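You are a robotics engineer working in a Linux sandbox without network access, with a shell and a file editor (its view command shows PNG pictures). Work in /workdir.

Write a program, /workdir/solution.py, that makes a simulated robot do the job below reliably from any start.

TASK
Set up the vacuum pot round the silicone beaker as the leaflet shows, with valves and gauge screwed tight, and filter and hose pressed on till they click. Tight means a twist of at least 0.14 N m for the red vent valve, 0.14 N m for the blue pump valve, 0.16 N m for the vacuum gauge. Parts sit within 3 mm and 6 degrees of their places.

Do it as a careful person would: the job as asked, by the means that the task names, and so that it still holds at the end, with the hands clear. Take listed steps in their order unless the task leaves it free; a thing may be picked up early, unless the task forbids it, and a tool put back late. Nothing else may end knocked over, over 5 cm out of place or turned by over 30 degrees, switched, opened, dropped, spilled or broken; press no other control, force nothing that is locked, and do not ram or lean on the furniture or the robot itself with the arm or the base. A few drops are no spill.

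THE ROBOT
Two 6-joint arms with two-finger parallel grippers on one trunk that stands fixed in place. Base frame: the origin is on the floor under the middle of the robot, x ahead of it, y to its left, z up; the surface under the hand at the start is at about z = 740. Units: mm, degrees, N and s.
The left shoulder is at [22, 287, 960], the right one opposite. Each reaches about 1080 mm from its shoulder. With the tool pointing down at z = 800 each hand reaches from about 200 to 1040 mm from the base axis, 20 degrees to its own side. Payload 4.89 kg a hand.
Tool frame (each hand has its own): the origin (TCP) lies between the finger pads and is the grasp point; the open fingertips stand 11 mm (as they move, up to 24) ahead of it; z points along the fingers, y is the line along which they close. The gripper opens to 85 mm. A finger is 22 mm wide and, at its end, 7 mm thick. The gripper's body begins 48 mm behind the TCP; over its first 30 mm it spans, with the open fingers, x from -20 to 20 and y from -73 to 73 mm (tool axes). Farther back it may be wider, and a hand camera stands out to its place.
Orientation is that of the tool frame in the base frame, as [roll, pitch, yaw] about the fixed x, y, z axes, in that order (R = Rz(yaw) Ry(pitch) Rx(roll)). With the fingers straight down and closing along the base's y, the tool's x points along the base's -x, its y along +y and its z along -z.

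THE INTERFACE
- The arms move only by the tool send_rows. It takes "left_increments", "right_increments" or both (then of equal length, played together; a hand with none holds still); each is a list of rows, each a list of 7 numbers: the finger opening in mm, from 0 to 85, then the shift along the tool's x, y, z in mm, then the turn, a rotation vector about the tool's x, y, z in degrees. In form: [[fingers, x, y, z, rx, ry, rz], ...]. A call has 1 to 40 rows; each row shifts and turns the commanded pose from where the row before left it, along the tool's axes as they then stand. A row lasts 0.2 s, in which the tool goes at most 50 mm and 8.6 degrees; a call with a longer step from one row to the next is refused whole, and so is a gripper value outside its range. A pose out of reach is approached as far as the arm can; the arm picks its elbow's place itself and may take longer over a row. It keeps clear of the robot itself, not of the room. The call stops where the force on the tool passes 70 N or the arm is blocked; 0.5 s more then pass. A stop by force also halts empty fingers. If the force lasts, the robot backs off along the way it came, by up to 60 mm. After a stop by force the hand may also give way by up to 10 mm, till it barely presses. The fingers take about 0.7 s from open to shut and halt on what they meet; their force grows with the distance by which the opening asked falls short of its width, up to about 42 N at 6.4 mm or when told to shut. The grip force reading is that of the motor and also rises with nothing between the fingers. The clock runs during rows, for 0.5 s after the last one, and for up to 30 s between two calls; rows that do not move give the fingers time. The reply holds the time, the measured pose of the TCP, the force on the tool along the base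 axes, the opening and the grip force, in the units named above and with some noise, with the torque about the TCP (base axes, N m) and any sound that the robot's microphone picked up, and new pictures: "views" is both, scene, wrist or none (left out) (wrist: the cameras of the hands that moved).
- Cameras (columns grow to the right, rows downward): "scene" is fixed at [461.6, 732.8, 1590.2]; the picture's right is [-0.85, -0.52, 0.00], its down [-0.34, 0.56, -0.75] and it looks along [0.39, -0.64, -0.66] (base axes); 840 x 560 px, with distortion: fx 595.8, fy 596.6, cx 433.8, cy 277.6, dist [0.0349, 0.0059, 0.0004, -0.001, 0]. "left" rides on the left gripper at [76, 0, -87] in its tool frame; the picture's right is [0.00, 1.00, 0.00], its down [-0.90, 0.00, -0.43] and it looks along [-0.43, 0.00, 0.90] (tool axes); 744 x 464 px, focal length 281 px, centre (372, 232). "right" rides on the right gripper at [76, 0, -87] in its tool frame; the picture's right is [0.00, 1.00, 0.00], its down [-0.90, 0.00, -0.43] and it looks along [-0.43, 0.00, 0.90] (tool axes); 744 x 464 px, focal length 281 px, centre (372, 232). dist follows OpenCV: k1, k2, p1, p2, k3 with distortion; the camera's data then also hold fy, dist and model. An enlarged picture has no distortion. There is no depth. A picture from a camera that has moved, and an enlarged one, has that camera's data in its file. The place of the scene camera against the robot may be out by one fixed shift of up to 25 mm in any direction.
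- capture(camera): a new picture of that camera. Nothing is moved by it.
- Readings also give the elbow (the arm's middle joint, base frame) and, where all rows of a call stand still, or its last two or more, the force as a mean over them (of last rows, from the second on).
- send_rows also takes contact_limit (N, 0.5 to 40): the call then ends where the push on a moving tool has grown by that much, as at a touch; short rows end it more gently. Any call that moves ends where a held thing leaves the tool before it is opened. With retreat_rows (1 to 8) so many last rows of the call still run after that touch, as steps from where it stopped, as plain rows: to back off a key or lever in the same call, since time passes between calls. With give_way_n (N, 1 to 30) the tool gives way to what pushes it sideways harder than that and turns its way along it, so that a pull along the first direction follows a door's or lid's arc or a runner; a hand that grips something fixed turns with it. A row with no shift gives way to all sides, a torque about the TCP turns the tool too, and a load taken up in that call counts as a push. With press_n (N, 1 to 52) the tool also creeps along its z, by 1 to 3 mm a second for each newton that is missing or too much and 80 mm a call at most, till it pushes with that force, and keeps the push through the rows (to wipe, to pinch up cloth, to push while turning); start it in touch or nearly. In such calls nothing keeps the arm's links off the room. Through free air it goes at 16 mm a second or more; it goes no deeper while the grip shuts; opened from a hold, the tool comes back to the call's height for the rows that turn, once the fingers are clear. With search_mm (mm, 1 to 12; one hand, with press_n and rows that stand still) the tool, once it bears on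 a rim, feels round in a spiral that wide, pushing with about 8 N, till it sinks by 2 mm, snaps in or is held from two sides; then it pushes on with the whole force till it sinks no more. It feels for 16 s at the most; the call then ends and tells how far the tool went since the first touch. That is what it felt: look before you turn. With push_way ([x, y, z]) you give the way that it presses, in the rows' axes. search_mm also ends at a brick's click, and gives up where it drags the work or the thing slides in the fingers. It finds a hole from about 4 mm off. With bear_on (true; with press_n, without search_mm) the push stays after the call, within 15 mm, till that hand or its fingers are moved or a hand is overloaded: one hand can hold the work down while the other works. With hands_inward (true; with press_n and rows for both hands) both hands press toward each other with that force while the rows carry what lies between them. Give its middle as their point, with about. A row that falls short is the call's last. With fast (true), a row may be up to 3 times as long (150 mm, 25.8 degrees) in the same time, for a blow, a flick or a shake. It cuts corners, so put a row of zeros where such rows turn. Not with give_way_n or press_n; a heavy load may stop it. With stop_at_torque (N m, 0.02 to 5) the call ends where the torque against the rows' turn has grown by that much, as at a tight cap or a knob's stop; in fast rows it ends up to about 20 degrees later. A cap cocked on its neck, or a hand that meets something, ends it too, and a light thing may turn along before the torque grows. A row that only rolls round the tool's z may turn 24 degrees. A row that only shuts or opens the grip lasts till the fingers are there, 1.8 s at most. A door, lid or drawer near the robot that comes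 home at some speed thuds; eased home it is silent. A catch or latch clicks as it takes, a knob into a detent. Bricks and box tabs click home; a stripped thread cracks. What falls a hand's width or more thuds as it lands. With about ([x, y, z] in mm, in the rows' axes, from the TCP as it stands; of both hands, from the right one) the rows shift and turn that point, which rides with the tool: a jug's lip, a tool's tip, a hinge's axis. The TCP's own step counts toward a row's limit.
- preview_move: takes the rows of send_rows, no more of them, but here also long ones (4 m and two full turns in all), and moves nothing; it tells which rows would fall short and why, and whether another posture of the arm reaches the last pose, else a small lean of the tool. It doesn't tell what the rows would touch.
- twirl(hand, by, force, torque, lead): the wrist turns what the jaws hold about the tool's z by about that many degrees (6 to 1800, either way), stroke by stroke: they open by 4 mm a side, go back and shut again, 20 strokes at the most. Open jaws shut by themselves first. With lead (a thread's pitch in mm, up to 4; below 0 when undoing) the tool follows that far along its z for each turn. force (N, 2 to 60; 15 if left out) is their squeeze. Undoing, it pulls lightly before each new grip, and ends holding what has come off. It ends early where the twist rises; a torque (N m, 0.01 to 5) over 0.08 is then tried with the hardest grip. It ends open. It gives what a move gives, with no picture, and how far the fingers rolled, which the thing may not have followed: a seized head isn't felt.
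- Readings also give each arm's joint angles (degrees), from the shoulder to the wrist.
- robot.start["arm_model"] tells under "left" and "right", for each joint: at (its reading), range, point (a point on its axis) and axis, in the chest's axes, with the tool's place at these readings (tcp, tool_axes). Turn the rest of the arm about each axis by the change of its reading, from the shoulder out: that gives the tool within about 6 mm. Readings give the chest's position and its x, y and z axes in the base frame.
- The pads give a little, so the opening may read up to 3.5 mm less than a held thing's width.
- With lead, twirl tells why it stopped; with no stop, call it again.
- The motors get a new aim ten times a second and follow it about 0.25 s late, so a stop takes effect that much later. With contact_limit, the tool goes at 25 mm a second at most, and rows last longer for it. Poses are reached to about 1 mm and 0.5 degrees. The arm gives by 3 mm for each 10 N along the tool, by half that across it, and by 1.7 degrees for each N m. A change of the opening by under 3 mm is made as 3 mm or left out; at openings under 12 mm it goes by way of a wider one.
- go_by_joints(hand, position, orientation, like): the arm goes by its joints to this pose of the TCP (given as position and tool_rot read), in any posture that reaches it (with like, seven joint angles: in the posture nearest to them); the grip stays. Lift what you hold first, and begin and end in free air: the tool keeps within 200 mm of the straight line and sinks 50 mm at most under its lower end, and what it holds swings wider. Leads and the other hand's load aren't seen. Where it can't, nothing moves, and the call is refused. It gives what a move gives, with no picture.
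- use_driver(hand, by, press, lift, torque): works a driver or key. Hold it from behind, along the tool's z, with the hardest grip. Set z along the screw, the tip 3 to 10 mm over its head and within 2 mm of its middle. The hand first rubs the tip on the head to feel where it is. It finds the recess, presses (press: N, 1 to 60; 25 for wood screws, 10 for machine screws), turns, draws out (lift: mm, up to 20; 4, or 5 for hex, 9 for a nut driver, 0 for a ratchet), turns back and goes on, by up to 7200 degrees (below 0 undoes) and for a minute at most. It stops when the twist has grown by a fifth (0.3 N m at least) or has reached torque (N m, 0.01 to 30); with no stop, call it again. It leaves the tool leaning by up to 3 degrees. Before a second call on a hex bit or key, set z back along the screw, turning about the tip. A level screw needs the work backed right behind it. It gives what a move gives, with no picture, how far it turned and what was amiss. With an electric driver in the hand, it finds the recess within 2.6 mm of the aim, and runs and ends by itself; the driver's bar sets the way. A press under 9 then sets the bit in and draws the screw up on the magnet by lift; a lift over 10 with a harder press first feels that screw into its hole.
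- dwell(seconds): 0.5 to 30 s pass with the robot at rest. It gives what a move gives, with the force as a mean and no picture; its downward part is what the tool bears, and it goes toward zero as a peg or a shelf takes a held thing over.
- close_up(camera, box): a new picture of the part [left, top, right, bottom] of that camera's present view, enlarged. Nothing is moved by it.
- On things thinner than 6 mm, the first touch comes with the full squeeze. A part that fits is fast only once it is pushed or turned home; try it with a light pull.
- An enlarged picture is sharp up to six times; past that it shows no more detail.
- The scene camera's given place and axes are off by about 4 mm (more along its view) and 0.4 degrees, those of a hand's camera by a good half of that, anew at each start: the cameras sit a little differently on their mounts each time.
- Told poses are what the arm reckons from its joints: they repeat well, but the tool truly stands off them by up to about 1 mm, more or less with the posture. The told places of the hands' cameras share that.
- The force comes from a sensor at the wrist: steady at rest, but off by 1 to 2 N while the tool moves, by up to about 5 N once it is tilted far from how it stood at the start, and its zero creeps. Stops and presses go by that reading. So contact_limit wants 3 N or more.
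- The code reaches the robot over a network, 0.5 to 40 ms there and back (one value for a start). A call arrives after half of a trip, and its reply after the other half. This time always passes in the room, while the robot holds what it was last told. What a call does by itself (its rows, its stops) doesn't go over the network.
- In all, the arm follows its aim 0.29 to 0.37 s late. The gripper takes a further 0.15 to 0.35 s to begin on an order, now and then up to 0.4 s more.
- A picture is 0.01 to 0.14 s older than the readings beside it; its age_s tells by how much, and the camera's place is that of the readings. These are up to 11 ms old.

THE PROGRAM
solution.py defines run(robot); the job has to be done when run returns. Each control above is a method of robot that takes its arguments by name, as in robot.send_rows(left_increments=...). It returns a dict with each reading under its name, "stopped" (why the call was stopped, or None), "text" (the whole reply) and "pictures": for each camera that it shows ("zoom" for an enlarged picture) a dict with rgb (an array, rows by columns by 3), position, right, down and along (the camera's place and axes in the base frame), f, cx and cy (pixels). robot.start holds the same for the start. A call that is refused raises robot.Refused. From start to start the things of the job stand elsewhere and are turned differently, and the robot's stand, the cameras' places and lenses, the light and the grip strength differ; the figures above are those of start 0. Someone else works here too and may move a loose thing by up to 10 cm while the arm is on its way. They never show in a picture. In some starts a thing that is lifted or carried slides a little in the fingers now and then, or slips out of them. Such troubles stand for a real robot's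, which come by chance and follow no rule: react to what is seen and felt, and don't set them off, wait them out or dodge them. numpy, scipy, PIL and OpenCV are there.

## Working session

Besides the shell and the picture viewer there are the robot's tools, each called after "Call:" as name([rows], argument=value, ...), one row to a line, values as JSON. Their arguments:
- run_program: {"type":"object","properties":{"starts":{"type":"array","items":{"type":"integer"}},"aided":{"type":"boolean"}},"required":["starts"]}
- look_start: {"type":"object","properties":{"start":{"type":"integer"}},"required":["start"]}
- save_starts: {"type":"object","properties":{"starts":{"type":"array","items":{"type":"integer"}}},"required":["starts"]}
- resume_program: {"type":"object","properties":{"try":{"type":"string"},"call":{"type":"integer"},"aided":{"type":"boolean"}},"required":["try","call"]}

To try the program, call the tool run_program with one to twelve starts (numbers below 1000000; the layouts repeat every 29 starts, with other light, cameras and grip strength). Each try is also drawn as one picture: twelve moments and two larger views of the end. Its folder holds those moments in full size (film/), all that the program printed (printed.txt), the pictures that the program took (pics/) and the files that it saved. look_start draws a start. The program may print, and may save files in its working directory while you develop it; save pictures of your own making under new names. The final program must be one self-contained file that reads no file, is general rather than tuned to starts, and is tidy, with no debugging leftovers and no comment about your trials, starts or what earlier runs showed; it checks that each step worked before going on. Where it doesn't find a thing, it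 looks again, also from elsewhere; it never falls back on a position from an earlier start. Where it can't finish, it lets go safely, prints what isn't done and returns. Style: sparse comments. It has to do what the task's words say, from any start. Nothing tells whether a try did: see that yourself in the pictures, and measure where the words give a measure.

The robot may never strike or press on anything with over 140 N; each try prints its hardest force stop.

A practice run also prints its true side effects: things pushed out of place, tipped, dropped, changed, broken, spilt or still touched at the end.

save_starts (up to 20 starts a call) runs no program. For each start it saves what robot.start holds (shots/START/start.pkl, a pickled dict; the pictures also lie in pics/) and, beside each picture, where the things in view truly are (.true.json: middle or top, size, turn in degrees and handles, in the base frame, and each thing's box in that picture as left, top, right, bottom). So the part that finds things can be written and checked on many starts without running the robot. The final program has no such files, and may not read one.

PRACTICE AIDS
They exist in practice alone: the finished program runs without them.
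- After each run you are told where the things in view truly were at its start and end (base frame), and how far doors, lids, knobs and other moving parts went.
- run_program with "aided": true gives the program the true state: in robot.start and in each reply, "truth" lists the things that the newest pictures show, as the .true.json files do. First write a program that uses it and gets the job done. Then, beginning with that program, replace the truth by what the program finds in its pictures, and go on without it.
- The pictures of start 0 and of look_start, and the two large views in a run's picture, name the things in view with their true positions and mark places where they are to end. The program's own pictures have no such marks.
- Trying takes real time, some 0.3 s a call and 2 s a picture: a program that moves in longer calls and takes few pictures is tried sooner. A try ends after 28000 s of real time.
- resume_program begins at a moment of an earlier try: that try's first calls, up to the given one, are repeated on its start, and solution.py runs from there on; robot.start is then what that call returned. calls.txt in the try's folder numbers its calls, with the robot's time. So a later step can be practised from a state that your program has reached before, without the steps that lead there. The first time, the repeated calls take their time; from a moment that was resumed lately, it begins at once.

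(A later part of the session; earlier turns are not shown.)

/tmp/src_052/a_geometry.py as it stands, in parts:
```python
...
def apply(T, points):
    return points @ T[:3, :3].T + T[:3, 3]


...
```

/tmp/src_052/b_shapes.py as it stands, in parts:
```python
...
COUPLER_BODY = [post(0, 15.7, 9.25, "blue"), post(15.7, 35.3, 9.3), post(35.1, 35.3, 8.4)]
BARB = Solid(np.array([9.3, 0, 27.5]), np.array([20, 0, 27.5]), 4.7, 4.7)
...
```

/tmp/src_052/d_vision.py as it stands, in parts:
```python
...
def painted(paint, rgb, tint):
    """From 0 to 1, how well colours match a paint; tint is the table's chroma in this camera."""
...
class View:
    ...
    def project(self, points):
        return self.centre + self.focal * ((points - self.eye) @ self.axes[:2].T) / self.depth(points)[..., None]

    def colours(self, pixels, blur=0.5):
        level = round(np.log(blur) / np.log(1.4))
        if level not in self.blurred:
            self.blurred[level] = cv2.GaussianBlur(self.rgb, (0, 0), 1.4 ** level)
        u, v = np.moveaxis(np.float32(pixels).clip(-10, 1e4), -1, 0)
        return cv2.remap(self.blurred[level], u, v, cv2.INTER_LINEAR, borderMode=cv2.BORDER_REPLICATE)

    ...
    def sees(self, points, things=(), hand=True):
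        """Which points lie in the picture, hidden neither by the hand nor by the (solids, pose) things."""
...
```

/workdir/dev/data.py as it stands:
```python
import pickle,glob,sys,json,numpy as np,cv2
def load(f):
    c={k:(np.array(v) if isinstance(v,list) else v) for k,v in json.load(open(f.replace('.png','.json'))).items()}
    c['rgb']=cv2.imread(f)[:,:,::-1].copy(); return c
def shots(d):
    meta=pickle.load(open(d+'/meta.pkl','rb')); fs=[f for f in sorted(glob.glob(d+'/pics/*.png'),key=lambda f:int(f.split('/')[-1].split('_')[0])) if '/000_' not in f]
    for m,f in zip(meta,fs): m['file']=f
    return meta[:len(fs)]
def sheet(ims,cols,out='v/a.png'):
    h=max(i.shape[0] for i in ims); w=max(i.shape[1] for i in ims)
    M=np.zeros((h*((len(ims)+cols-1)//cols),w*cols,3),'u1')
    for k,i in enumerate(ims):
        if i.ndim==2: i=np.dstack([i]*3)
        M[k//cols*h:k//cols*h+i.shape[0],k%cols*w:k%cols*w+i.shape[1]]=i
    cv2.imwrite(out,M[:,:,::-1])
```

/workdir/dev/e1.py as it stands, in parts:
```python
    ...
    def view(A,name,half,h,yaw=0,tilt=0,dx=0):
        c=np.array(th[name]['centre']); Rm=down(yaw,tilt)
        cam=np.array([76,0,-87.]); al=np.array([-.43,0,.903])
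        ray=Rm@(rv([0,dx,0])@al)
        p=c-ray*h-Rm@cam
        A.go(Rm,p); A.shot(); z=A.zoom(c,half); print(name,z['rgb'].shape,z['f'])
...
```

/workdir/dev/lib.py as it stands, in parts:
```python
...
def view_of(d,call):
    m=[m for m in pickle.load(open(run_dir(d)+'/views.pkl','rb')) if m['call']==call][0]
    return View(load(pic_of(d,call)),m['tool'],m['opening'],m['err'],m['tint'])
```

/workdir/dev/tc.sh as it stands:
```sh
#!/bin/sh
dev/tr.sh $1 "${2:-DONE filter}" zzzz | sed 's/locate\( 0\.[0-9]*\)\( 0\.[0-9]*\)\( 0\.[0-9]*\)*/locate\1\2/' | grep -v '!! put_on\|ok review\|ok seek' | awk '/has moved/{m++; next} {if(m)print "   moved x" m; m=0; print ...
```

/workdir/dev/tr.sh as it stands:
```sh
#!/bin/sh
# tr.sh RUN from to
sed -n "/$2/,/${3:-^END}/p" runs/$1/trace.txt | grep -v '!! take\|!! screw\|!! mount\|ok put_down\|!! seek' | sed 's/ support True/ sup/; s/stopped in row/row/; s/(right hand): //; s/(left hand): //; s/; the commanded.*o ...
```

```bash
cd /workdir; for r in runs/04[0-9]* runs/05*; do if [ -f $r/printed.txt ]; then s=$(grep -h "^Stopped" $r/printed.txt | cut -c1-110); n=$(wc -l < $r/printed.txt); [ -n "$s" ] && echo "$(basename $r) $n $s"; fi; done; ls runs | cut -c1-3 | uniq -c | tail -14; cat dev/e20.py; cat dev/resume.py; cat dev/lib.py
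```

```text
040_start119 9 Stopped, as no way to take the beaker. Not done: beaker, gasket, lid, red valve, blue valve, gauge, filter, co
040_start126 9 Stopped, as the blue valve has moved. Not done: blue valve, gauge, filter, coupler.
041_start145 1 Stopped, as test over. Not done: beaker, gasket, lid, red valve, blue valve, gauge, filter, coupler.
041_start146 1 Stopped, as test over. Not done: beaker, gasket, lid, red valve, blue valve, gauge, filter, coupler.
041_start147 2 Stopped, as test over. Not done: beaker, gasket, lid, red valve, blue valve, gauge, filter, coupler.
041_start148 1 Stopped, as test over. Not done: beaker, gasket, lid, red valve, blue valve, gauge, filter, coupler.
041_start149 1 Stopped, as test over. Not done: beaker, gasket, lid, red valve, blue valve, gauge, filter, coupler.
041_start150 1 Stopped, as test over. Not done: beaker, gasket, lid, red valve, blue valve, gauge, filter, coupler.
041_start151 1 Stopped, as test over. Not done: beaker, gasket, lid, red valve, blue valve, gauge, filter, coupler.
041_start152 1 Stopped, as test over. Not done: beaker, gasket, lid, red valve, blue valve, gauge, filter, coupler.
042_start153 1 Stopped, as test over. Not done: gasket, lid, red valve, blue valve, gauge, filter, coupler.
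042_start154 1 Stopped, as test over. Not done: lid, red valve, blue valve, gauge, filter, coupler.
042_start155 1 Stopped, as test over. Not done: lid, red valve, blue valve, gauge, filter, coupler.
042_start156 1 Stopped, as test over. Not done: lid, red valve, blue valve, gauge, filter, coupler.
042_start157 8 Stopped, as no way to take the beaker. Not done: beaker, gasket, lid, red valve, blue valve, gauge, filter, co
042_start158 1 Stopped, as test over. Not done: gasket, lid, red valve, blue valve, gauge, filter, coupler.
042_start159 1 Stopped, as test over. Not done: lid, red valve, blue valve, gauge, filter, coupler.
042_start160 1 Stopped, as test over. Not done: lid, red valve, blue valve, gauge, filter, coupler.
042_start161 1 Stopped, as test over. Not done: gasket, lid, red valve, blue valve, gauge, filter, coupler.
042_start162 1 Stopped, as test over. Not done: gasket, lid, red valve, blue valve, gauge, filter, coupler.
042_start163 1 Stopped, as test over. Not done: gasket, lid, red valve, blue valve, gauge, filter, coupler.
042_start164 1 Stopped, as test over. Not done: lid, red valve, blue valve, gauge, filter, coupler.
043_start165 14 Stopped, as the gasket is gone from its place. Not done: gasket, lid, red valve, blue valve, gauge, filter, co
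043_start166 8 Stopped, as no way to take the beaker. Not done: beaker, gasket, lid, red valve, blue valve, gauge, filter, co
043_start167 7 Stopped, as test over. Not done: red valve, blue valve, gauge, filter, coupler.
043_start168 9 Stopped, as the lid wasn't found. Not done: lid, red valve, blue valve, gauge, filter, coupler.
043_start169 6 Stopped, as test over. Not done: red valve, blue valve, gauge, filter, coupler.
043_start170 8 Stopped, as no way to take the beaker. Not done: beaker, gasket, lid, red valve, blue valve, gauge, filter, co
043_start171 7 Stopped, as test over. Not done: red valve, blue valve, gauge, filter, coupler.
043_start172 5 Stopped, as test over. Not done: red valve, blue valve, gauge, filter, coupler.
044_start165 8 Stopped, as test over. Not done: red valve, blue valve, gauge, filter, coupler.
044_start166 5 Stopped, as test over. Not done: red valve, blue valve, gauge, filter, coupler.
044_start168 6 Stopped, as test over. Not done: red valve, blue valve, gauge, filter, coupler.
044_start170 9 Stopped, as the lid wasn't found. Not done: lid, red valve, blue valve, gauge, filter, coupler.
044_start173 7 Stopped, as test over. Not done: red valve, blue valve, gauge, filter, coupler.
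044_start174 7 Stopped, as test over. Not done: red valve, blue valve, gauge, filter, coupler.
044_start175 7 Stopped, as test over. Not done: red valve, blue valve, gauge, filter, coupler.
044_start176 8 Stopped, as the grip on the beaker has the wrong width. Not done: beaker, gasket, lid, red valve, blue valve, 
045_start177 10 Stopped, as something is in the fingers' way. Not done: blue valve, gauge, filter, coupler.
045_start178 12 Stopped, as the gauge is gone from its place. Not done: gauge, filter, coupler.
045_start179 14 Stopped, as no way to take the gauge. Not done: gauge, filter, coupler.
045_start180 9 Stopped, as test over. Not done: .
045_start181 20 Stopped, as the filter is gone from its place. Not done: filter, coupler.
045_start182 16 Stopped, as the coupler hasn't clicked. Not done: coupler.
046_start128 15 Stopped, as the coupler now lies where it is easier to take. Not done: coupler.
046_start129 8 Stopped, as the coupler doesn't show as it should in the fingers. Not done: coupler.
046_start133 10 Stopped, as no way to take the coupler. Not done: coupler.
046_start134 8 Stopped, as the grip on the blue valve has the wrong width. Not done: blue valve, gauge, filter, coupler.
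046_start135 9 Stopped, as the coupler doesn't show as it should in the fingers. Not done: coupler.
046_start138 11 Stopped, as no way to take the filter. Not done: filter, coupler.
048_start216 9 Stopped, as something is in the fingers' way. Not done: coupler.
048_start224 9 Stopped, as no clear way for the left arm. Not done: coupler.
048_start225 9 Stopped, as what the coupler sits on doesn't show. Not done: coupler.
049_start245 23 Stopped, as the grip on the coupler has the wrong width. Not done: coupler.
049_start249 17 Stopped, as no way to take the coupler. Not done: coupler.
049_start253 19 Stopped, as the coupler has come off. Not done: coupler.
049_start254 20 Stopped, as the coupler has moved. Not done: coupler.
049_start274 22 Stopped, as the coupler has moved. Not done: coupler.
049_start283 26 Stopped, as the coupler has come off. Not done: coupler.
052_start293 24 Stopped, as the coupler has moved. Not done: coupler.
052_start295 25 Stopped, as the blue valve is gone from its place. Not done: blue valve, gauge, filter, coupler.
      6 039
     12 040
      8 041
     12 042
      8 043
      8 044
      6 045
     12 046
      1 047
     12 048
     12 049
      2 050
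      3 051
     12 052

def run(robot):
    global _rob
    _rob=_R(robot); job=Job(_rob); scene=job.scene
    def shots(tag):
        arm=job.held.arm; job.cameras[arm].look(points_round('coupler',job.held.pose,45))
        p=robot.start['pictures']['scene']; d=job.held.pose[:3,3]-p['position']; z=d@p['along']; u=p['cx']+p['f']*(d@p['right'])/z; v=p['cy']+p['f']*(d@p['down'])/z
        r=robot.close_up(camera='scene',box=[int(u-70),int(v-50),int(u+70),int(v+44)])
        a=job.cameras[arm].look(points_round('coupler',job.held.pose,25)).rgb.astype('u1'); b=cv2.resize(np.asarray(r['pictures']['zoom']['rgb']),(744,464))
        im=np.vstack([a,b]); cv2.putText(im,tag,(5,30),0,1,(255,255,0),2); ims.append(cv2.resize(im,None,fx=.4,fy=.4,interpolation=cv2.INTER_AREA))
        t=ims+[0*ims[0]]*(-len(ims)%5); cv2.imwrite('sheet.png',np.vstack([np.hstack(t[i:i+5]) for i in range(0,len(t),5)])[...,::-1])
        _rob.log('SHOT',tag,'F',arm.reading('wrist_force')-zero,'T',arm.reading('wrist_torque'),'w',arm.width,_d('coupler',job.held.pose),'pump',[t['centre'] for n,t in _rob.truth.items() if 'pump' in n and 'valve' not in n])
    ims=[]
    try:
        job.survey()
        for _ in range(3):
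            try: job.look_at_coupler(); break
            except Moved: pass
        scene.tall=np.vstack([scene.tall]+[spheres_of(n,scene.poses[n]) for n in ('lid','blue valve')])
        pot=scene.poses['pot']; scene.poses['lid']=upright(pot[:3,3]+106*Z,0); scene.poses['lid']=job.planner.seats('lid')[0][0]; scene.poses['lid'][:3,3]=pot[:3,3]+106*Z
        scene.poses['blue valve']=upright(scene.seat('blue valve'))
        _pk0=job.planner.picks; job.planner.picks=lambda n,T:[p for p in _pk0(n,T) if p.grasp.hold.at<7]
        for _ in range(4):
            try: plan=job.planner.bring('coupler'); job.take('coupler',plan); break
            except Trouble: pass
        arm=plan.arm; zero=0*Z; shots('lifted')
        if plan.second: job.hand_over(plan); plan=plan.second; arm=plan.arm
        job.scene.tall=job.scene.tall[job.scene.tall[:,3]>20]; scene.poses['blue valve']=shifted(scene.poses['blue valve'],-20*Z)
        job.carry(shifted(plan.goal,70*Z)); arm.rest(); zero=arm.reading('wrist_force'); shots('hover')
        home=arm.aim; root=scene.hose_root()+40*Z; _rob.log('root',root)
        away=unit((job.held.pose[:3,3]-root)*[1,1,0]); 
        for rise in (0.3,):
            way=unit(away+rise*Z)
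            for lim in (3,3,3,3):
                ran=arm.line(shifted(arm.aim,220*way) if lim==3 and arm.aim is home else shifted(arm.aim,25*way),3 if arm.aim is home else 1,contact_limit=lim)
                arm.rest(3); shots('pull %s %.0f %.0fN'%(ran,length(job.held.pose[:3,3]-root),length(arm.reading('wrist_force')-zero)))
                if length(arm.reading('wrist_force')-zero)>7 or not job.holding(): break
            arm.line(home,8); arm.rest(); shots('back')
    except Exception: _rob.log(_tb.format_exc())

# ---- resume: settings in /workdir/dev/resume.txt = "RUN CALL LASTPART"
def run(robot):
    global _rob
    import os
    name,call,last=open('/workdir/dev/resume.txt').read().split()[:3]; call=int(call); d='/workdir/runs/'+name
    f=d+'/start.pkl' if os.path.exists(d+'/start.pkl') else '/workdir/shots/%s/start.pkl'%name.split('start')[1]
    first=_pk.load(open(f,'rb')); now=robot.start
    _rob=_R(robot); _rob.start=first; _rob.n=call
    job=Job(_rob)
    for arm in job.arms:
        arm.reply=now; arm.aim=arm.pose; arm.opening=min(85.,arm.width)
    job.scene.__dict__.update(_pk.load(open(d+'/scene%d.pkl'%call,'rb')))
    for v in _pk.load(open(d+'/views.pkl','rb')):
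        if 'arm' in v: c=job.cameras[job.arms[v['arm']=='right']]
        else: c=job.cameras[job.arms[int(v['tool'][1,3]<100)]] if v['call']<45 else None
        if c and v['tint'] is not None: c.mount_error,c.tint,c.calibrated=v['err'],v['tint'],True
    job.done=list(job.scene.built)
    try:
        for n in SEATS:
            job.mount(n)
            if n.split()[0]==last: break
    except Exception: _rob.log(_tb.format_exc())
    job.finish(); _rob.log('END')
import sys,glob,time; sys.path.insert(0,'/workdir/dev')
from data import *
for f in sorted(glob.glob('/workdir/src/[a-h]_*.py')): exec(compile(open(f).read(),f,'exec'))
np.set_printoptions(precision=2, suppress=True, linewidth=200)
NAMES={'pot':'vacuum pot','beaker':'silicone beaker','gasket':'rubber gasket','lid':'acrylic lid','red valve':'red vent valve','blue valve':'blue pump valve','gauge':'vacuum gauge','filter':'air filter','coupler':'blue hose coupler'}
def tint_of(m):
    im=load(m['file'])['rgb'].astype('f4'); return np.median(chroma(im[20:240,260:500]).reshape(-1,2),0)
def mkview(m,tint,shift=np.eye(4)): return View(load(m['file']),m['T'],m['w'],shift,tint)
def draw(view,pts,k=1,im=None,col=(0,255,0),gain=1.):
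    if im is None: im=cv2.resize(np.clip(view.rgb*gain,0,255).astype('u1'),None,fx=k,fy=k,interpolation=cv2.INTER_CUBIC)
    for p in (view.project(pts)+.5)*k-.5: cv2.circle(im,(int(p[0]*16),int(p[1]*16)),14,col,-1,cv2.LINE_AA,4)
    return im
def run_views(d):
    ms=shots(d); err={}; tint={}
    for m in ms:
        if m['label']=='fingers' and m['arm'] not in err: err[m['arm']]=mount_error_of(mkview(m,np.zeros(2)))[0]
        if m['label'][0] in 'LR' and m['arm'] not in tint: tint[m['arm']]=tint_of(m)
    for m in ms: m['view']=mkview(m,tint[m['arm']],err[m['arm']])
    return ms
def crop(view,P,half,size=400,gain=1.,pts=None):
    c=view.project(P); k=size/(2*half*view.focal/view.depth(P))
    M=np.array([[k,0,size/2-k*c[0]],[0,k,size/2-k*c[1]]])
    im=cv2.warpAffine(np.clip(view.rgb*gain,0,255).astype('u1'),M,(size,size),flags=cv2.INTER_CUBIC)
    if pts is not None:
        for p in view.project(pts)*k+M[:,2]: cv2.circle(im,(int(p[0]*16),int(p[1]*16)),16,(0,255,0),-1,cv2.LINE_AA,4)
    return im
def survey_views(d):
    ms=shots(d); err={}; tint={}; V={}
    for m in ms:
        if m['label']=='fingers': err[m['arm']]=mount_error_of(mkview(m,np.zeros(2)))[0]
        if m['label'] in('L1','R1'): tint[m['arm']]=tint_of(m)
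    for m in ms:
        if m['label'][0] in 'LR':
            v=V[m['label']]=mkview(m,tint[m['arm']],err[m['arm']]); c=load(m['file']); k=744/232
            big=cv2.resize(c['rgb'],(int(744*k),int(464*k)),interpolation=cv2.INTER_CUBIC)
            for t in ms:
                if t['label']=='tile'+m['label']:
                    z=load(t['file']); x0,y0=[int(round(b*k)) for b in t['box'][:2]]; big[y0:y0+464,x0:x0+744]=z['rgb']
            v.big=big; v.pic=c; v.args=(m['T'],m['w'],err[m['arm']],tint[m['arm']])
    return V,ms[-1]['truth']
def fake_zoom(v,P,half):
    k=744/232; u=v.project(P)+.5; h=half*v.focal/v.depth(P); x0,y0=(max(0,int((q-h)*k)) for q in u); x1,y1=(int((q+h)*k) for q in u)
    c=dict(v.pic); c.update(rgb=v.big[y0:y1,x0:x1],f=c['f']*k,cx=c['cx']*k-x0,cy=c['cy']*k-y0); return View(c,*v.args)

def mount_error_of(view):
    fit = best(fit_edges([view], pad_edges, shifted(view.tool, start), view.eye + start, [5, 5, 5, 0.3, 0.3, 0.3]) for start in 2.5 * np.array(list(product((-1, 1), repeat=3))))
    return np.linalg.inv(fit.pose) @ view.tool, fit.score
class FakeCam:
    def __init__(s,v): s.v=v; s.n=0
    def look(s,points=None):
        if points is None: return s.v
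        s.n+=1; v=s.v; k=744/232; p=(v.project(points)+.5).clip(0,[744,464]); x0,y0=((p.min(0)-8).clip(0)*k).astype(int); x1,y1=((p.max(0)+8)*k).astype(int)
        c=dict(v.pic); c.update(rgb=v.big[y0:y1,x0:x1],f=c['f']*k,cx=c['cx']*k-x0,cy=c['cy']*k-y0); return View(c,*v.args)
def run_dir(s): return sorted(glob.glob('/workdir/runs/*_start%s'%s))[-1] if '_' not in str(s) else glob.glob('/workdir/runs/%s*'%s)[0]
def pic_of(d,call):
    cs=[m['call'] for m in pickle.load(open(run_dir(d)+'/views.pkl','rb'))]
    return sorted(glob.glob(run_dir(d)+'/pics/*_zoom.png'),key=lambda f:int(f.split('/')[-1].split('_')[0]))[cs.index(call)-len(cs)]
def view_of(d,call):
    m=[m for m in pickle.load(open(run_dir(d)+'/views.pkl','rb')) if m['call']==call][0]
    return View(load(pic_of(d,call)),m['tool'],m['opening'],m['err'],m['tint'])
```

```bash
cd /workdir; ls runs/052_start293; bash dev/tc.sh 052_start293 "DONE filter" | head -50; grep -n "blue valve\|!!\|heard\|left the" runs/052_start295/trace.txt | head -20
```

```text
calls.txt
film
film.png
pics
printed.txt
rows.txt
scene.pkl
scene121.pkl
scene203.pkl
scene221.pkl
scene293.pkl
scene364.pkl
scene403.pkl
scene490.pkl
scene50.pkl
scene536.pkl
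scene577.pkl
scene607.pkl
scene644.pkl
scene682.pkl
scene718.pkl
scene73.pkl
scene755.pkl
scene791.pkl
scene828.pkl
scene864.pkl
scene898.pkl
scene98.pkl
solution.py
start.pkl
trace.txt
views.pkl
[397 796] DONE filter cpu 70
[401 801] locate 0.74 0.74 by [-1. -0.5 0.1] coupler [ 919.4 -191.6 886.9] yaw 25 tilt 90.3 TRUE [921, -196] 878.0 y114 t90
[403 801] HANDOVER at [ 794. -171. 1025.1] barb 5 taker lean 52 tw 90 lo 1.2 seat barb 106
[403 801] PLAN coupler right 6.3 w 18.7 32 pick lean 15 tw -155 hi place lean 51 tw -75 hi yaw 5
[407 809] locate 0.72 0.70 by [-0.6 0.4 0.1] coupler [ 918.8 -191.1 887. ] yaw 25 tilt 90.7 TRUE [921, -196] 878.0 y114 t90
[411 817] took 0.67 shown 0.67 [ 0. -0. -0.] 0.0 w 18.6 coupler [ 919.3 -190.3 887. ] yaw 24 tilt 90.7 TRUE [922, -196] 907.0 y111 t90 F [-0.1 -0.9 -0.7]
[414 823] held 0.67 [0.7 0.7 0.2] 0.3 coupler [ 791.1 -156.8 1025.2] yaw 104 tilt 54.1 TRUE [797, -156] 1016.0 y-100 t54
[424 843] held 0.63 [-0.8 -0.1 -0.6] 0.1 coupler [ 791.3 -157.3 1024.9] yaw 104 tilt 54.2 TRUE [797, -156] 1016.0 y-101 t54
[424 843] ok hand_over None
[429 855] held 0.47 [8.4 0.7 5.2] 3.0 SLID coupler [ 795.7 19.9 1109.2] yaw 103 tilt 2.9 TRUE [795, 29] 1106.0 y7 t33
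[429 855] sup 0.73 0.58 by [-0.3 -2.6 -0.3] seat [ 793.2 25.3 1042.1] blue valve [ 793.2 25.3 1002.4] yaw 0 TRUE [793, 25] 1002.0 y-144 t0
[433 860] held 0.50 [ 0.1 -0. 0.1] 0.1 coupler [ 792.8 25.1 1065.4] yaw 106 tilt 0.2 TRUE [792, 34] 1063.0 y7 t30
[433 860] sup 0.66 0.53 by [-0. 0. 0.1] seat [ 793.2 25.4 1042.3] blue valve [ 793.2 25.4 1002.6] yaw 0 TRUE [793, 25] 1002.0 y-144 t0
 [-7.1 -1.6 8.8] [-0.1 0.5 9. ] [ 0.8 -1.8 10. ] [-0.7 3.1 5.3]
[446 885] pushed False [-1.4 5.6 -1.3] F [ 0.4 -2.1 -4. ]
[449 889] STROKE coupler left 1 lean 12 tw 120 hi
[452 892] sup 0.75 0.61 by [ 0.4 -0.8 -0.6] seat [ 793.5 24.6 1041.7] blue valve [ 793.5 24.6 1002. ] yaw 0 TRUE [794, 26] 1002.0 y-144 t0
[455 901] !! press the coupler has come off
[488 929] locate 0.50 0.50 by [5.8 5.2 0.1] coupler [ 788.1 23.7 1041.8] yaw -27 TRUE [743, 128
[490 929] PLAN coupler right 3.1 w 18.7 34 pick lean 30 tw 153 hi place lean 30 tw 165 hi yaw -15
[498 945] locate 0.53 0.53 by [ 0.5 3.2 -0.1] coupler [ 788.6 26.9 1041.6] yaw 6 TRUE [743, 128] 873.0 y-115 t67
[534 987] locate 0.50 0.50 by [ 6.1 5.7 -0.2] coupler [ 788.8 25.2 1041.5] yaw -24 TRUE [743, 1
[536 987] PLAN coupler right 3.0 w 18.7 34 pick lean 30 tw 156 hi place lean 30 tw 165 hi yaw -15
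[545 1002] locate 0.52 0.52 by [ 0.2 1.9 -0.3] coupler [ 789. 27.1 1041.2] yaw 5 TRUE [743, 128] 873.0 y-115 t67
   moved x1
[575 1042] locate 0.51 0.49 by [0.4 1.2 0.1] coupler [ 790. 25.9 1041.2] yaw 54 TRUE [743, 128] 873.0 y-115 t6
[577 1042] PLAN coupler right 2.9 w 18.7 34 pick lean 15 tw -126 hi place lean 15 tw -135 hi yaw 45
   moved x1
[605 1065] locate 0.50 0.50 by [ 0.1 1. -0.1] coup
[607 1065] PLAN coupler SHUNT [757. 195.1 886.8] left 25.9 w 35.3 51.3 pick lean 45 tw 119 lo place lean 45 tw 164 lo yaw -16
   moved x2
[642 1111] locate 0.49 0.49 by [-0.6 0.7 -0.1] cou
[644 1111] PLAN coupler SHUNT [757. 195.1 887.1] left 26.1 w 35.3 51.3 pick lean 45 tw 119 lo place lean 45 tw 164 lo yaw -16
   moved x2
[680 1156] locate 0.46 0.47 by [ 0.
[682 1156] PLAN coupler SHUNT [757.5 194.9 886.8] left 27.9 w 35.3 51.3 pick lean 45 tw 120 lo place lean 45 tw 165 lo yaw -15
   moved x2
[716 1208] locate 0.51 0.50 by [0.9 0. 0. ] coupler [742.5 133. 8
[718 1208] PLAN coupler SHUNT [757. 195.1 886.8] left 27.4 w 35.3 51.3 pick lean 45 tw 119 lo place lean 45 tw 164 lo yaw -16
   moved x2
[753 1256] locate 0.49 0.50 by [-0.1 0.2 -0. ] coupler [736.8 130
[755 1256] PLAN coupler SHUNT [757. 195.1 887. ] left 26.0 w 35.3 51.3 pick lean 45 tw 119 lo place lean 45 tw 164 lo yaw -16
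   moved x2
[789 1295] locate 0.49 0.49 by [1.1 0.8 0. ] coupler [742.7 133.4
[791 1295] PLAN coupler SHUNT [757. 195.1 886.9] left 28.0 w 35.3 51.3 pick lean 45 tw 118 lo place lean 45 tw 163 lo yaw -17
   moved x2
[826 1334] locate 0.49 0.50 by [-0.2 0.4 -0.1] cou
[828 1334] PLAN coupler SHUNT [757. 195.1 887.1] left 26.0 w 35.3 51.3 pick lean 45 tw 119 lo place lean 45 tw 164 lo yaw -16
   moved x2
[862 1377] locate 0.46 0.46 by [ 0.5 -0.6 0. ] cou
9:[46 46]   0.76 blue valve [ 609.9 -210.3  890.6] yaw 28 tilt 90.0 TRUE [609.0, -211.0] 878.0 y-152.0 t90
16:[58 70]     > right ['heard: thud', 'stopped in row 4 (right hand): the held thing left the tool; the commanded pose is now the measured one'] F [-0.2  0.4  0.7] w 50.1
17:[58 70]   !! put_on the beaker has met something on its way down
74:[239 458] PLAN blue valve  right 1.0 w 26.8 42 pick lean 45 tw 28 hi place lean 45 tw -180 lo yaw 0
75:[244 470]   locate 0.80 0.80 by [-0.4 -0.8 -0.2] blue valve [ 609.3 -210.7  890.4] yaw 29 tilt 89.7 TRUE [609.0, -211.0] 878.0 y-152.0 t90
76:[248 478]   took 0.81 shown 0.81 [ 0. -0.  0.] 0.1 w 26.9 blue valve [ 609.  -211.1  890.4] yaw 29 tilt 89.8 TRUE [609.0, -211.0] 908.0 y-61.0 t90 F [ 0.4 -0.3 -0.2]
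77:[249 480]     > right ['stopped in row 6 (right hand): the held thing left the tool; the commanded pose is now the measured one'] F [ 0.3 -0.1 -0.1] w 0.0
78:[249 480]   !! put_on the right arm stopped: stopped in row 6 (right hand): the held thing left the tool; the commanded pose is now the measured one
81:[350 545] PLAN blue valve  left 0.7 w 26.8 42 pick lean 0 tw 90 hi place lean 0 tw 90 hi yaw 0
82:[358 556]   locate 0.35 0.35 0.19 0.14 by [ 0.6 -7.2  0.2] blue valve [656.1  86.2 997.9] yaw 0 tilt 0.0 TRUE [572.0, -492.0] 736.0 y72.0 t90
83:[363 566]   !! take the grip on the blue valve has the wrong width
84:[363 566]   !! put_on the grip on the blue valve has the wrong width
86:[374 569] PLAN blue valve  left 0.7 w 26.8 42 pick lean 0 tw -75 hi place lean 0 tw -75 hi yaw 0
87:[385 580]   !! locate the blue valve is gone from its place
88:[385 580]   !! take the blue valve is gone from its place
89:[385 580]   !! put_on the blue valve is gone from its place
91:[489 663] PLAN blue valve  left 0.7 w 26.8 42 pick lean 0 tw -105 hi place lean 0 tw -105 hi yaw 0
92:[496 672]   !! locate the blue valve is gone from its place
93:[496 672]   !! take the blue valve is gone from its place
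94:[496 672]   !! put_on the blue valve is gone from its place
```

```bash
cd /workdir; ls runs/051_start283 runs/050_start245; cat runs/051_start283/trace.txt | tail -22 | cut -c1-260; echo; tail -12 runs/051_start274/trace.txt | cut -c1-260; echo; tail -22 runs/050_start245/trace.txt | cut -c1-260
```

```text
runs/050_start245:
calls.txt
film
film.png
pics
printed.txt
rows.txt
scene.pkl
scene64.pkl
scene73.pkl
scene85.pkl
sheet.png
solution.py
trace.txt
views.pkl

runs/051_start283:
calls.txt
film
film.png
pics
printed.txt
rows.txt
scene.pkl
scene55.pkl
scene61.pkl
sheet.png
solution.py
trace.txt
views.pkl
[53 54]   locate 0.62 0.62 by [-0.5  0.3 -0. ] coupler [ 603.8 -184.3  886.2] yaw -68 tilt 89.4 TRUE [598.0, -186.0] 878.0 y19.0 t90
[55 54] PLAN coupler  right 9.5 w 18.7 25.7 pick lean 46 tw -58 lo place lean 44 tw -54 hi yaw 44
[59 66]   locate 0.65 0.66 by [-1.8  2.2  1.1] coupler [ 601.8 -182.2  887.4] yaw -69 tilt 90.9 TRUE [598.0, -186.0] 878.0 y19.0 t90
[60 70]     > right ['stopped in row 16 touch'] F [0.2 0.  2.9] w 25.5
[61 72]   !! reach something is in the fingers' way
[61 72]   !! take something is in the fingers' way
[61 72] HANDOVER at [ 620.  -140.4 1022.8] barb 42 taker lean 56 tw 146 lo 0.8 seat barb -1
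[61 72] PLAN coupler  right 9.9 w 18.7 25.7 pick lean 30 tw 111 hi place lean 66 tw -49 hi yaw 42
[65 80]   locate 0.64 0.63 by [2.2 1.  0.4] coupler [ 599.5 -182.3  887.8] yaw -84 tilt 91.9 TRUE [595.0, -182.0] 873.0 y-176.0 t89
[66 86]   reached [-0.3  0.4  1.1]
[69 89]   took 0.64 shown 0.64 [0. 0. 0.] 0.0 w 17.7 coupler [ 599.6 -184.9  887.8] yaw -84 tilt 92.0 TRUE [595.0, -187.0] 898.0 y170.0 t82 F [ 0.   0.2 -0.9]
[71 89] SHOT lifted F [ 0.   0.2 -0.9] T [ 0.  -0.1  0. ] w 17.7 coupler [ 599.7 -185.4  916.4] yaw -84 tilt 92.2 TRUE [595.0, -187.0] 898.0 y170.0 t82 pump [[1089.0, -151.0, 944.0]]
[75 102]   held 0.74 [1.1 0.2 0.7] 0.1  coupler [ 610.7 -129.3 1022.4] yaw 131 tilt 55.2 TRUE [613.0, -126.0] 1015.0 y-48.0 t49
[85 122]   held 0.62 [-0.1 -0.3 -0.6] 0.0 SLID coupler [ 610.8 -129.5 1023.3] yaw 132 tilt 55.3 TRUE [613.0, -126.0] 1015.0 y-47.0 t55
[85 122]   ok hand_over None
[92 132] SHOT hover F [0. 0. 0.] T [-0.  0.  0.] w 18.7 coupler [ 712.9  -36.1 1110.4] yaw -1 tilt 0.3 TRUE [717.0, -36.0] 1110.0 y-96.0 t2 pump [[1089.0, -151.0, 944.0]]
[92 132] root [1096.3  -29.7  925.1]
[96 141] SHOT pull False 514 3N F [ 3.   0.3 -0.9] T [0. 0. 0.] w 18.7 coupler [ 627.4  -37.5 1135.1] yaw -1 tilt 0.1 TRUE [632.0, -38.0] 1135.0 y-96.0 t2 pump [[1089.0, -151.0, 944.0]]
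[100 144] SHOT pull False 515 5N F [ 4.3  1.3 -1.4] T [0.  0.1 0. ] w 18.7 coupler [ 626.1  -37.1 1135.8] yaw -1 tilt 0.2 TRUE [631.0, -37.0] 1136.0 y-96.0 t2 pump [[1089.0, -151.0, 944.0]]
[104 147] SHOT pull False 518 2N F [1.5 0.4 0.1] T [0.  0.1 0. ] w 18.7 coupler [ 623.4  -37.2 1136.5] yaw -1 tilt 0.3 TRUE [621.0, -35.0] 1128.0 y-86.0 t46 pump [[1089.0, -151.0, 944.0]]
[108 154] SHOT pull True 542 2N F [ 2.3  0.3 -0.4] T [0.  0.1 0. ] w 18.7 coupler [ 600.4  -38.1 1143.5] yaw -1 tilt 0.2 TRUE [598.0, -35.0] 1135.0 y-86.0 t46 pump [[1089.0, -151.0, 944.0]]
[112 159] SHOT back F [1.1 0.2 0.3] T [0.  0.1 0.1] w 18.7 coupler [ 713.1  -36.7 1110.4] yaw -1 tilt 0.1 TRUE [711.0, -34.0] 1101.0 y-86.0 t46 pump [[1089.0, -151.0, 944.0]]

[50 50]   locate 0.63 0.63 by [0.3 0.3 0. ] coupler [ 623.1 -200.6  887.3] yaw -111 tilt 90.4 TRUE [618.0, -199.0] 876.0 y-21.0 t90
[52 50] PLAN coupler  right 4.3 w 18.7 25.7 pick lean 46 tw -101 lo place lean 45 tw -83 hi yaw 0
[56 58]   locate 0.59 0.59 by [-0.3  0.5 -0.1] coupler [ 622.9 -200.1  887.2] yaw -111 tilt 90.4 TRUE [618.0, -199.0] 876.0 y-21.0 t90
[60 65]   took 0.58 shown 0.58 [ 0. -0.  0.] 0.1 w 18.8 coupler [ 622.3 -200.5  887.1] yaw -111 tilt 90.2 TRUE [618.0, -200.0] 908.0 y-27.0 t90 F [0.2 2.2 1.1]
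[62 65] SHOT lifted F [0.2 2.2 1.1] T [-0.4 -0.  -0.1] w 18.8 coupler [ 622.2 -201.5  917.2] yaw -111 tilt 90.2 TRUE [618.0, -200.0] 908.0 y-28.0 t90 pump [[1061.0, -59.0, 944.0]]
[68 79] SHOT hover F [0. 0. 0.] T [-0.5 -0.1  0. ] w 18.2 coupler [ 723.5    0.  1109.8] yaw 0 tilt 0.1 TRUE [729.0, 3.0] 1110.0 y-71.0 t1 pump [[1061.0, -59.0, 944.0]]
[68 79] root [1066.    62.   925.9]
[72 89] SHOT pull False 501 3N F [ 2.2  0.4 -1.3] T [-0.4 -0.1 -0. ] w 17.5 coupler [ 620.8  -18.5 1141.2] yaw 0 tilt 0.1 TRUE [626.0, -16.0] 1142.0 y-72.0 t1 pump [[1061.0, -59.0, 944.0]]
[76 94] SHOT pull False 510 4N F [ 3.8  0.8 -1.8] T [-0.5 -0.1 -0.1] w 17.5 coupler [ 612.7  -20.2 1143.7] yaw 0 tilt 0.2 TRUE [617.0, -18.0] 1144.0 y-73.0 t1 pump [[1061.0, -59.0, 944.0]]
[80 98] SHOT pull False 515 6N F [ 5.5  1.  -2.8] T [-0.5 -0.1 -0.1] w 17.5 coupler [ 607.2  -21.3 1145.2] yaw -0 tilt 0.2 TRUE [612.0, -19.0] 1146.0 y-73.0 t1 pump [[1061.0, -59.0, 944.0]]
[84 101] SHOT pull False 519 7N F [ 6.   0.9 -3.1] T [-0.5 -0.2 -0.1] w 17.5 coupler [ 603.4  -21.5 1145.9] yaw 0 tilt 0.3 TRUE [608.0, -20.0] 1146.0 y-74.0 t2 pump [[1061.0, -59.0, 944.0]]
[88 106] SHOT back F [-0.1 -0.5  0.1] T [-0.5 -0.   0. ] w 17.5 coupler [ 722.3   -0.2 1110.3] yaw 0 tilt 0.1 TRUE [727.0, 2.0] 1111.0 y-74.0 t2 pump [[1061.0, -59.0, 944.0]]

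[62 58]   locate 0.61 0.61 by [ 1.2 -0.7 -0. ] coupler [ 623.4 -200.4  887.4] yaw -112 tilt 90.1 TRUE [618.0, -199.0] 876.0 y-21.0 t90
[64 58] PLAN coupler  right 1.3 w 18.7 32 pick lean 45 tw -112 lo place lean 45 tw -67 hi yaw 0
[68 66]   locate 0.57 0.57 by [0.3 2.8 0.7] coupler [ 623.9 -197.7  888.1] yaw -111 tilt 91.0 TRUE [618.0, -199.0] 876.0 y-21.0 t90
[73 79]   !! take the grip on the coupler has the wrong width
[73 79] PLAN coupler  right 3.1 w 18.7 32 pick lean 15 tw -111 lo place lean 76 tw -64 hi yaw 15
[83 83]   locate 0.44 0.46 0.34 0.28 0.33 0.29 0.29 0.33 0.18 0.16 0.17 0.21 0.32 0.24 0.32 0.33 0.32 by [1.6 0.7 0.1] coupler [ 628.9 -197.9  888.2] yaw -100 tilt 91.2 TRUE [624.0, -199.0] 875.0 y-9.0 t90
[84 90]     > right ['stopped in row 18 touch'] F [-0.2 -1.1  0.8] w 32.0
[85 91]   !! reach something is in the fingers' way
[85 91]   !! take something is in the fingers' way
[85 91] PLAN coupler  right 7.2 w 18.7 25.7 pick lean 46 tw -89 lo place lean 46 tw -62 hi yaw 15
[91 96]   locate 0.49 0.49 0.32 0.34 0.33 by [3.3 1.4 0.2] coupler [ 634.7 -196.7  888.4] yaw -91 tilt 91.3 TRUE [629.0, -200.0] 874.0 y-6.0 t94
[95 105]   took 0.51 shown 0.51 [-2.1  0.1 -1.6] 0.2 w 18.9 coupler [ 636.  -196.3  888.4] yaw -92 tilt 91.3 TRUE [630.0, -189.0] 901.0 y-123.0 t103 F [ 1.4 -0.7 -1.4]
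[97 105] SHOT lifted F [ 1.4 -0.7 -1.4] T [ 0.3 -0.2 -0.4] w 18.9 coupler [ 636.6 -195.3  917.7] yaw -92 tilt 91.5 TRUE [630.0, -189.0] 901.0 y-123.0 t103 pump [[1061.0, -59.0, 944.0]]
[102 116] SHOT hover F [0. 0. 0.] T [ 0.  -0.2 -0.2] w 18.9 coupler [ 722.9    0.6 1111.8] yaw 15 tilt 0.2 TRUE [729.0, 4.0] 1101.0 y-51.0 t12 pump [[1061.0, -59.0, 944.0]]
[102 116] root [1066.7   63.6  926. ]
[107 129] SHOT pull False 545 4N F [ 3.2  0.6 -2.8] T [ 0.1 -0.2 -0.3] w 18.9 coupler [ 579.9  -25.5 1155.2] yaw 15 tilt 0.1 TRUE [586.0, -23.0] 1144.0 y-51.0 t13 pump [[1061.0, -59.0, 944.0]]
[111 133] SHOT pull False 552 5N F [ 4.3  1.4 -3.1] T [ 0.  -0.2 -0.4] w 18.9 coupler [ 572.9  -26.9 1156.2] yaw 15 tilt 0.2 TRUE [579.0, -24.0] 1145.0 y-52.0 t14 pump [[1061.0, -59.0, 944.0]]
[115 136] SHOT pull False 557 8N F [ 6.   1.5 -4.5] T [ 0.1 -0.2 -0.4] w 18.9 coupler [ 568.6  -27.4 1157.7] yaw 15 tilt 0.2 TRUE [575.0, -25.0] 1146.0 y-54.0 t19 pump [[1061.0, -59.0, 944.0]]
[119 139] SHOT pull False 561 10N F [ 7.5  2.4 -5.5] T [-0.  -0.2 -0.5] w 18.9 coupler [ 564.7  -28.2 1158.5] yaw 15 tilt 0.6 TRUE [571.0, -26.0] 1146.0 y-55.0 t21 pump [[1061.0, -59.0, 944.0]]
[123 145] SHOT pull True 585 10N F [ 8.3  2.1 -5.9] T [-0.  -0.2 -0.4] w 18.9 coupler [ 541.5  -32.6 1165.5] yaw 15 tilt 0.7 TRUE [548.0, -30.0] 1153.0 y-55.0 t21 pump [[1061.0, -59.0, 944.0]]
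[127 151] SHOT pull True 610 10N F [ 8.3  2.  -6. ] T [ 0.  -0.1 -0.5] w 18.9 coupler [ 517.7  -36.5 1172.5] yaw 15 tilt 0.7 TRUE [524.0, -34.0] 1161.0 y-55.0 t21 pump [[1061.0, -59.0, 944.0]]
[131 158] SHOT back F [-0.3  0.8 -0.2] T [ 0.2 -0.1 -0.2] w 18.9 coupler [ 720.5    0.1 1112.6] yaw 15 tilt 0.2 TRUE [727.0, 3.0] 1100.0 y-54.0 t21 pump [[1040.0, -66.0, 944.0]]
```

View /workdir/runs/051_start283/sheet.png

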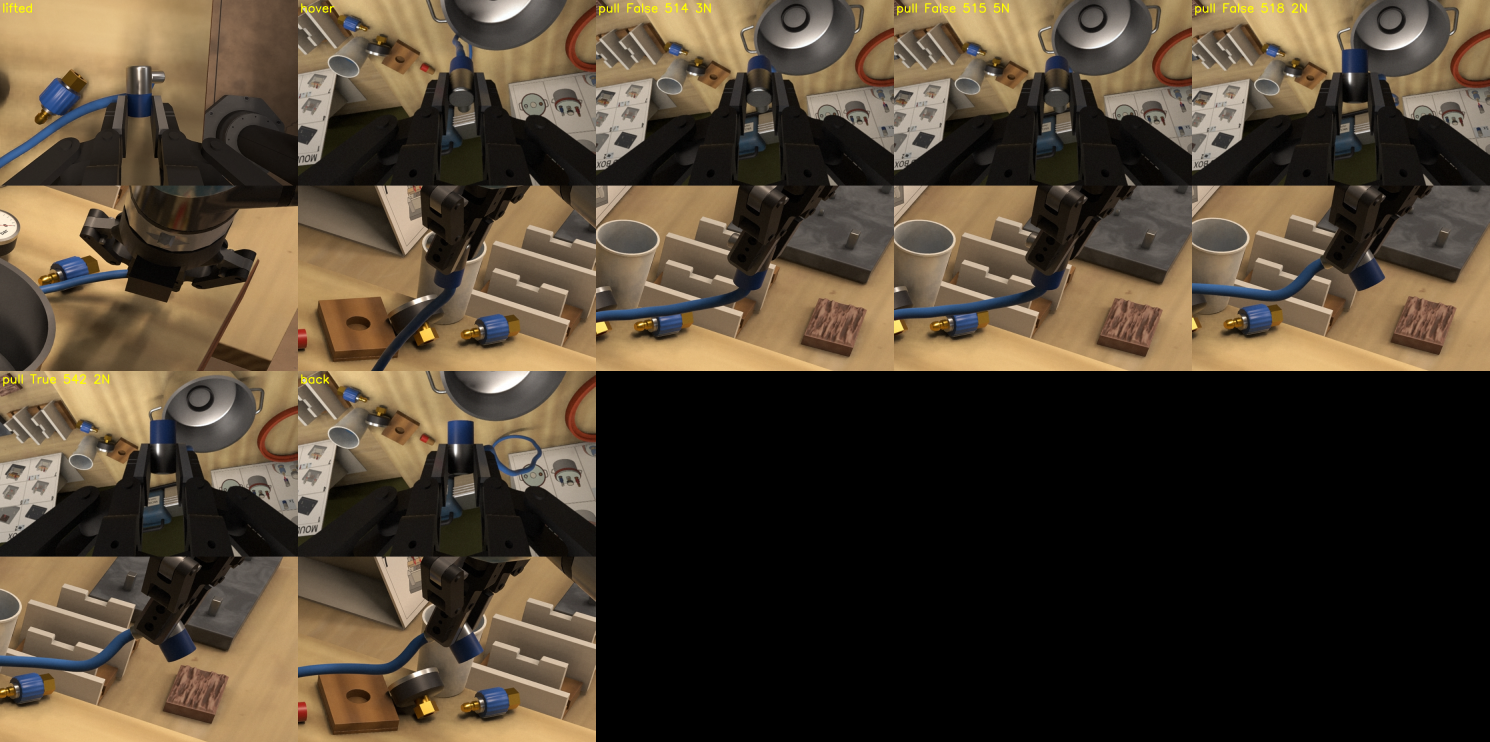

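```bash
cd /workdir; cat > dev/t_bare.py <<'E'
from lib import *
import re,os
def hose_share(view,T):
    pts=apply(T,BARB.b+np.array(list(product((2,4,6),(-3,0,3),(-3,0,3))),float))
    seen=view.sees(pts,[(COUPLER_BODY,T)])
    c=view.colours(view.project(pts)[None])[0]
    return seen.mean(),painted('blue',c,view.tint)[seen].mean(),painted('deep blue',c,view.tint)[seen].mean()
for d in sorted(glob.glob('/workdir/runs/04[6-9]_*')+glob.glob('/workdir/runs/05*_*')):
    try: tr=open(d+'/trace.txt').read()
    except: continue
    calls=[int(x) for x in re.findall(r'\[(\d+) \d+\] PLAN coupler',tr)]
    out=[]
    for c in calls[:5]:
        try:
            s=pickle.load(open(d+'/scene%d.pkl'%c,'rb')); v=view_of(os.path.basename(d),c)
            out.append('%.1f/%.2f/%.2f'%hose_share(v,s['poses']['coupler']))
        except Exception as e: out.append('-')
    n=int(d.split('start')[1]); print(os.path.basename(d),n%29,*out)
E
OMP_NUM_THREADS=1 python dev/t_bare.py 2>&1 | tail -60
```

```text
/workdir/dev/t_bare.py:7: RuntimeWarning: Mean of empty slice.
  return seen.mean(),painted('blue',c,view.tint)[seen].mean(),painted('deep blue',c,view.tint)[seen].mean()
numpy/_core/_methods.py:144: RuntimeWarning: invalid value encountered in divide
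  ret = ret.dtype.type(ret / rcount)
046_start128 12 - 1.0/0.67/0.23 1.0/0.90/0.33 1.0/0.79/0.20 1.0/0.68/0.06
046_start129 13 -
046_start130 14 - 1.0/1.00/0.18
046_start131 15 - 1.0/0.98/0.22
046_start132 16 -
046_start133 17 - 1.0/0.64/0.00 1.0/0.99/0.60
046_start134 18
046_start135 19 - 1.0/0.87/0.24 0.0/nan/nan
046_start136 20 - 1.0/0.63/0.00 1.0/0.44/0.00 1.0/0.76/0.09
046_start137 21 - 1.0/1.00/0.18
046_start138 22
046_start139 23 -
047_start135 19 -
048_start215 12 - 1.0/0.66/0.00 1.0/1.00/0.27 1.0/0.54/0.02
048_start216 13 - 1.0/0.00/0.00 1.0/0.00/0.00 1.0/0.00/0.00 1.0/0.00/0.00
048_start217 14 -
048_start220 17 -
048_start222 19 -
048_start224 21 -
048_start225 22 - 1.0/0.95/0.28 1.0/0.73/0.00
048_start227 24 - 1.0/0.89/0.30
048_start228 25 -
048_start229 26 - 1.0/0.67/0.00 1.0/0.71/0.00 1.0/0.71/0.00
048_start230 27 -
048_start231 28 -
049_start244 12 1.0/0.99/0.19
049_start245 13 1.0/0.00/0.00 1.0/0.00/0.00 1.0/0.00/0.00 1.0/0.00/0.00 1.0/0.00/0.00
049_start246 14 1.0/0.97/0.16
049_start247 15 1.0/1.00/0.12 1.0/1.00/0.15
049_start249 17 1.0/0.87/0.18
049_start250 18 1.0/0.00/0.00 1.0/0.00/0.00 1.0/0.00/0.00 1.0/1.00/0.26
049_start253 21 1.0/1.00/0.12 1.0/1.00/0.10 1.0/1.00/0.11 1.0/1.00/0.15 1.0/1.00/0.18
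049_start254 22 1.0/0.00/0.00 1.0/0.00/0.00 1.0/0.00/0.00 1.0/0.00/0.00 1.0/0.00/0.00
049_start255 23 1.0/0.89/0.24 1.0/0.89/0.25 1.0/0.89/0.22 1.0/0.89/0.22 1.0/0.86/0.24
049_start258 26 1.0/1.00/0.12
049_start274 13 1.0/0.00/0.00 1.0/0.00/0.00 1.0/0.01/0.00 1.0/0.00/0.00 1.0/0.00/0.00
049_start283 22 1.0/0.00/0.00 1.0/1.00/0.50 1.0/1.00/0.50 1.0/1.00/0.50 1.0/1.00/0.52
050_start245 13 0.0/nan/nan - -
050_start254 22 1.0/0.00/0.00 - 1.0/0.00/0.00
051_start245 13 1.0/0.00/0.00 -
051_start274 13 0.0/nan/nan
051_start283 22 1.0/0.00/0.00 -
052_start290 0 1.0/1.00/0.28
052_start291 1 1.0/0.67/0.22
052_start292 2 1.0/0.99/0.19
052_start293 3 1.0/0.99/0.24 1.0/0.00/0.00 1.0/0.00/0.00 1.0/0.00/0.00 1.0/0.23/0.07
052_start294 4 1.0/0.93/0.17
052_start295 5
052_start296 6 1.0/1.00/0.22 1.0/0.99/0.14
052_start297 7 1.0/1.00/0.31
052_start298 8 1.0/1.00/0.21
052_start299 9 1.0/0.92/0.23 1.0/1.00/0.43
052_start300 10 1.0/1.00/0.17
052_start301 11 1.0/1.00/0.34 1.0/1.00/0.36
```

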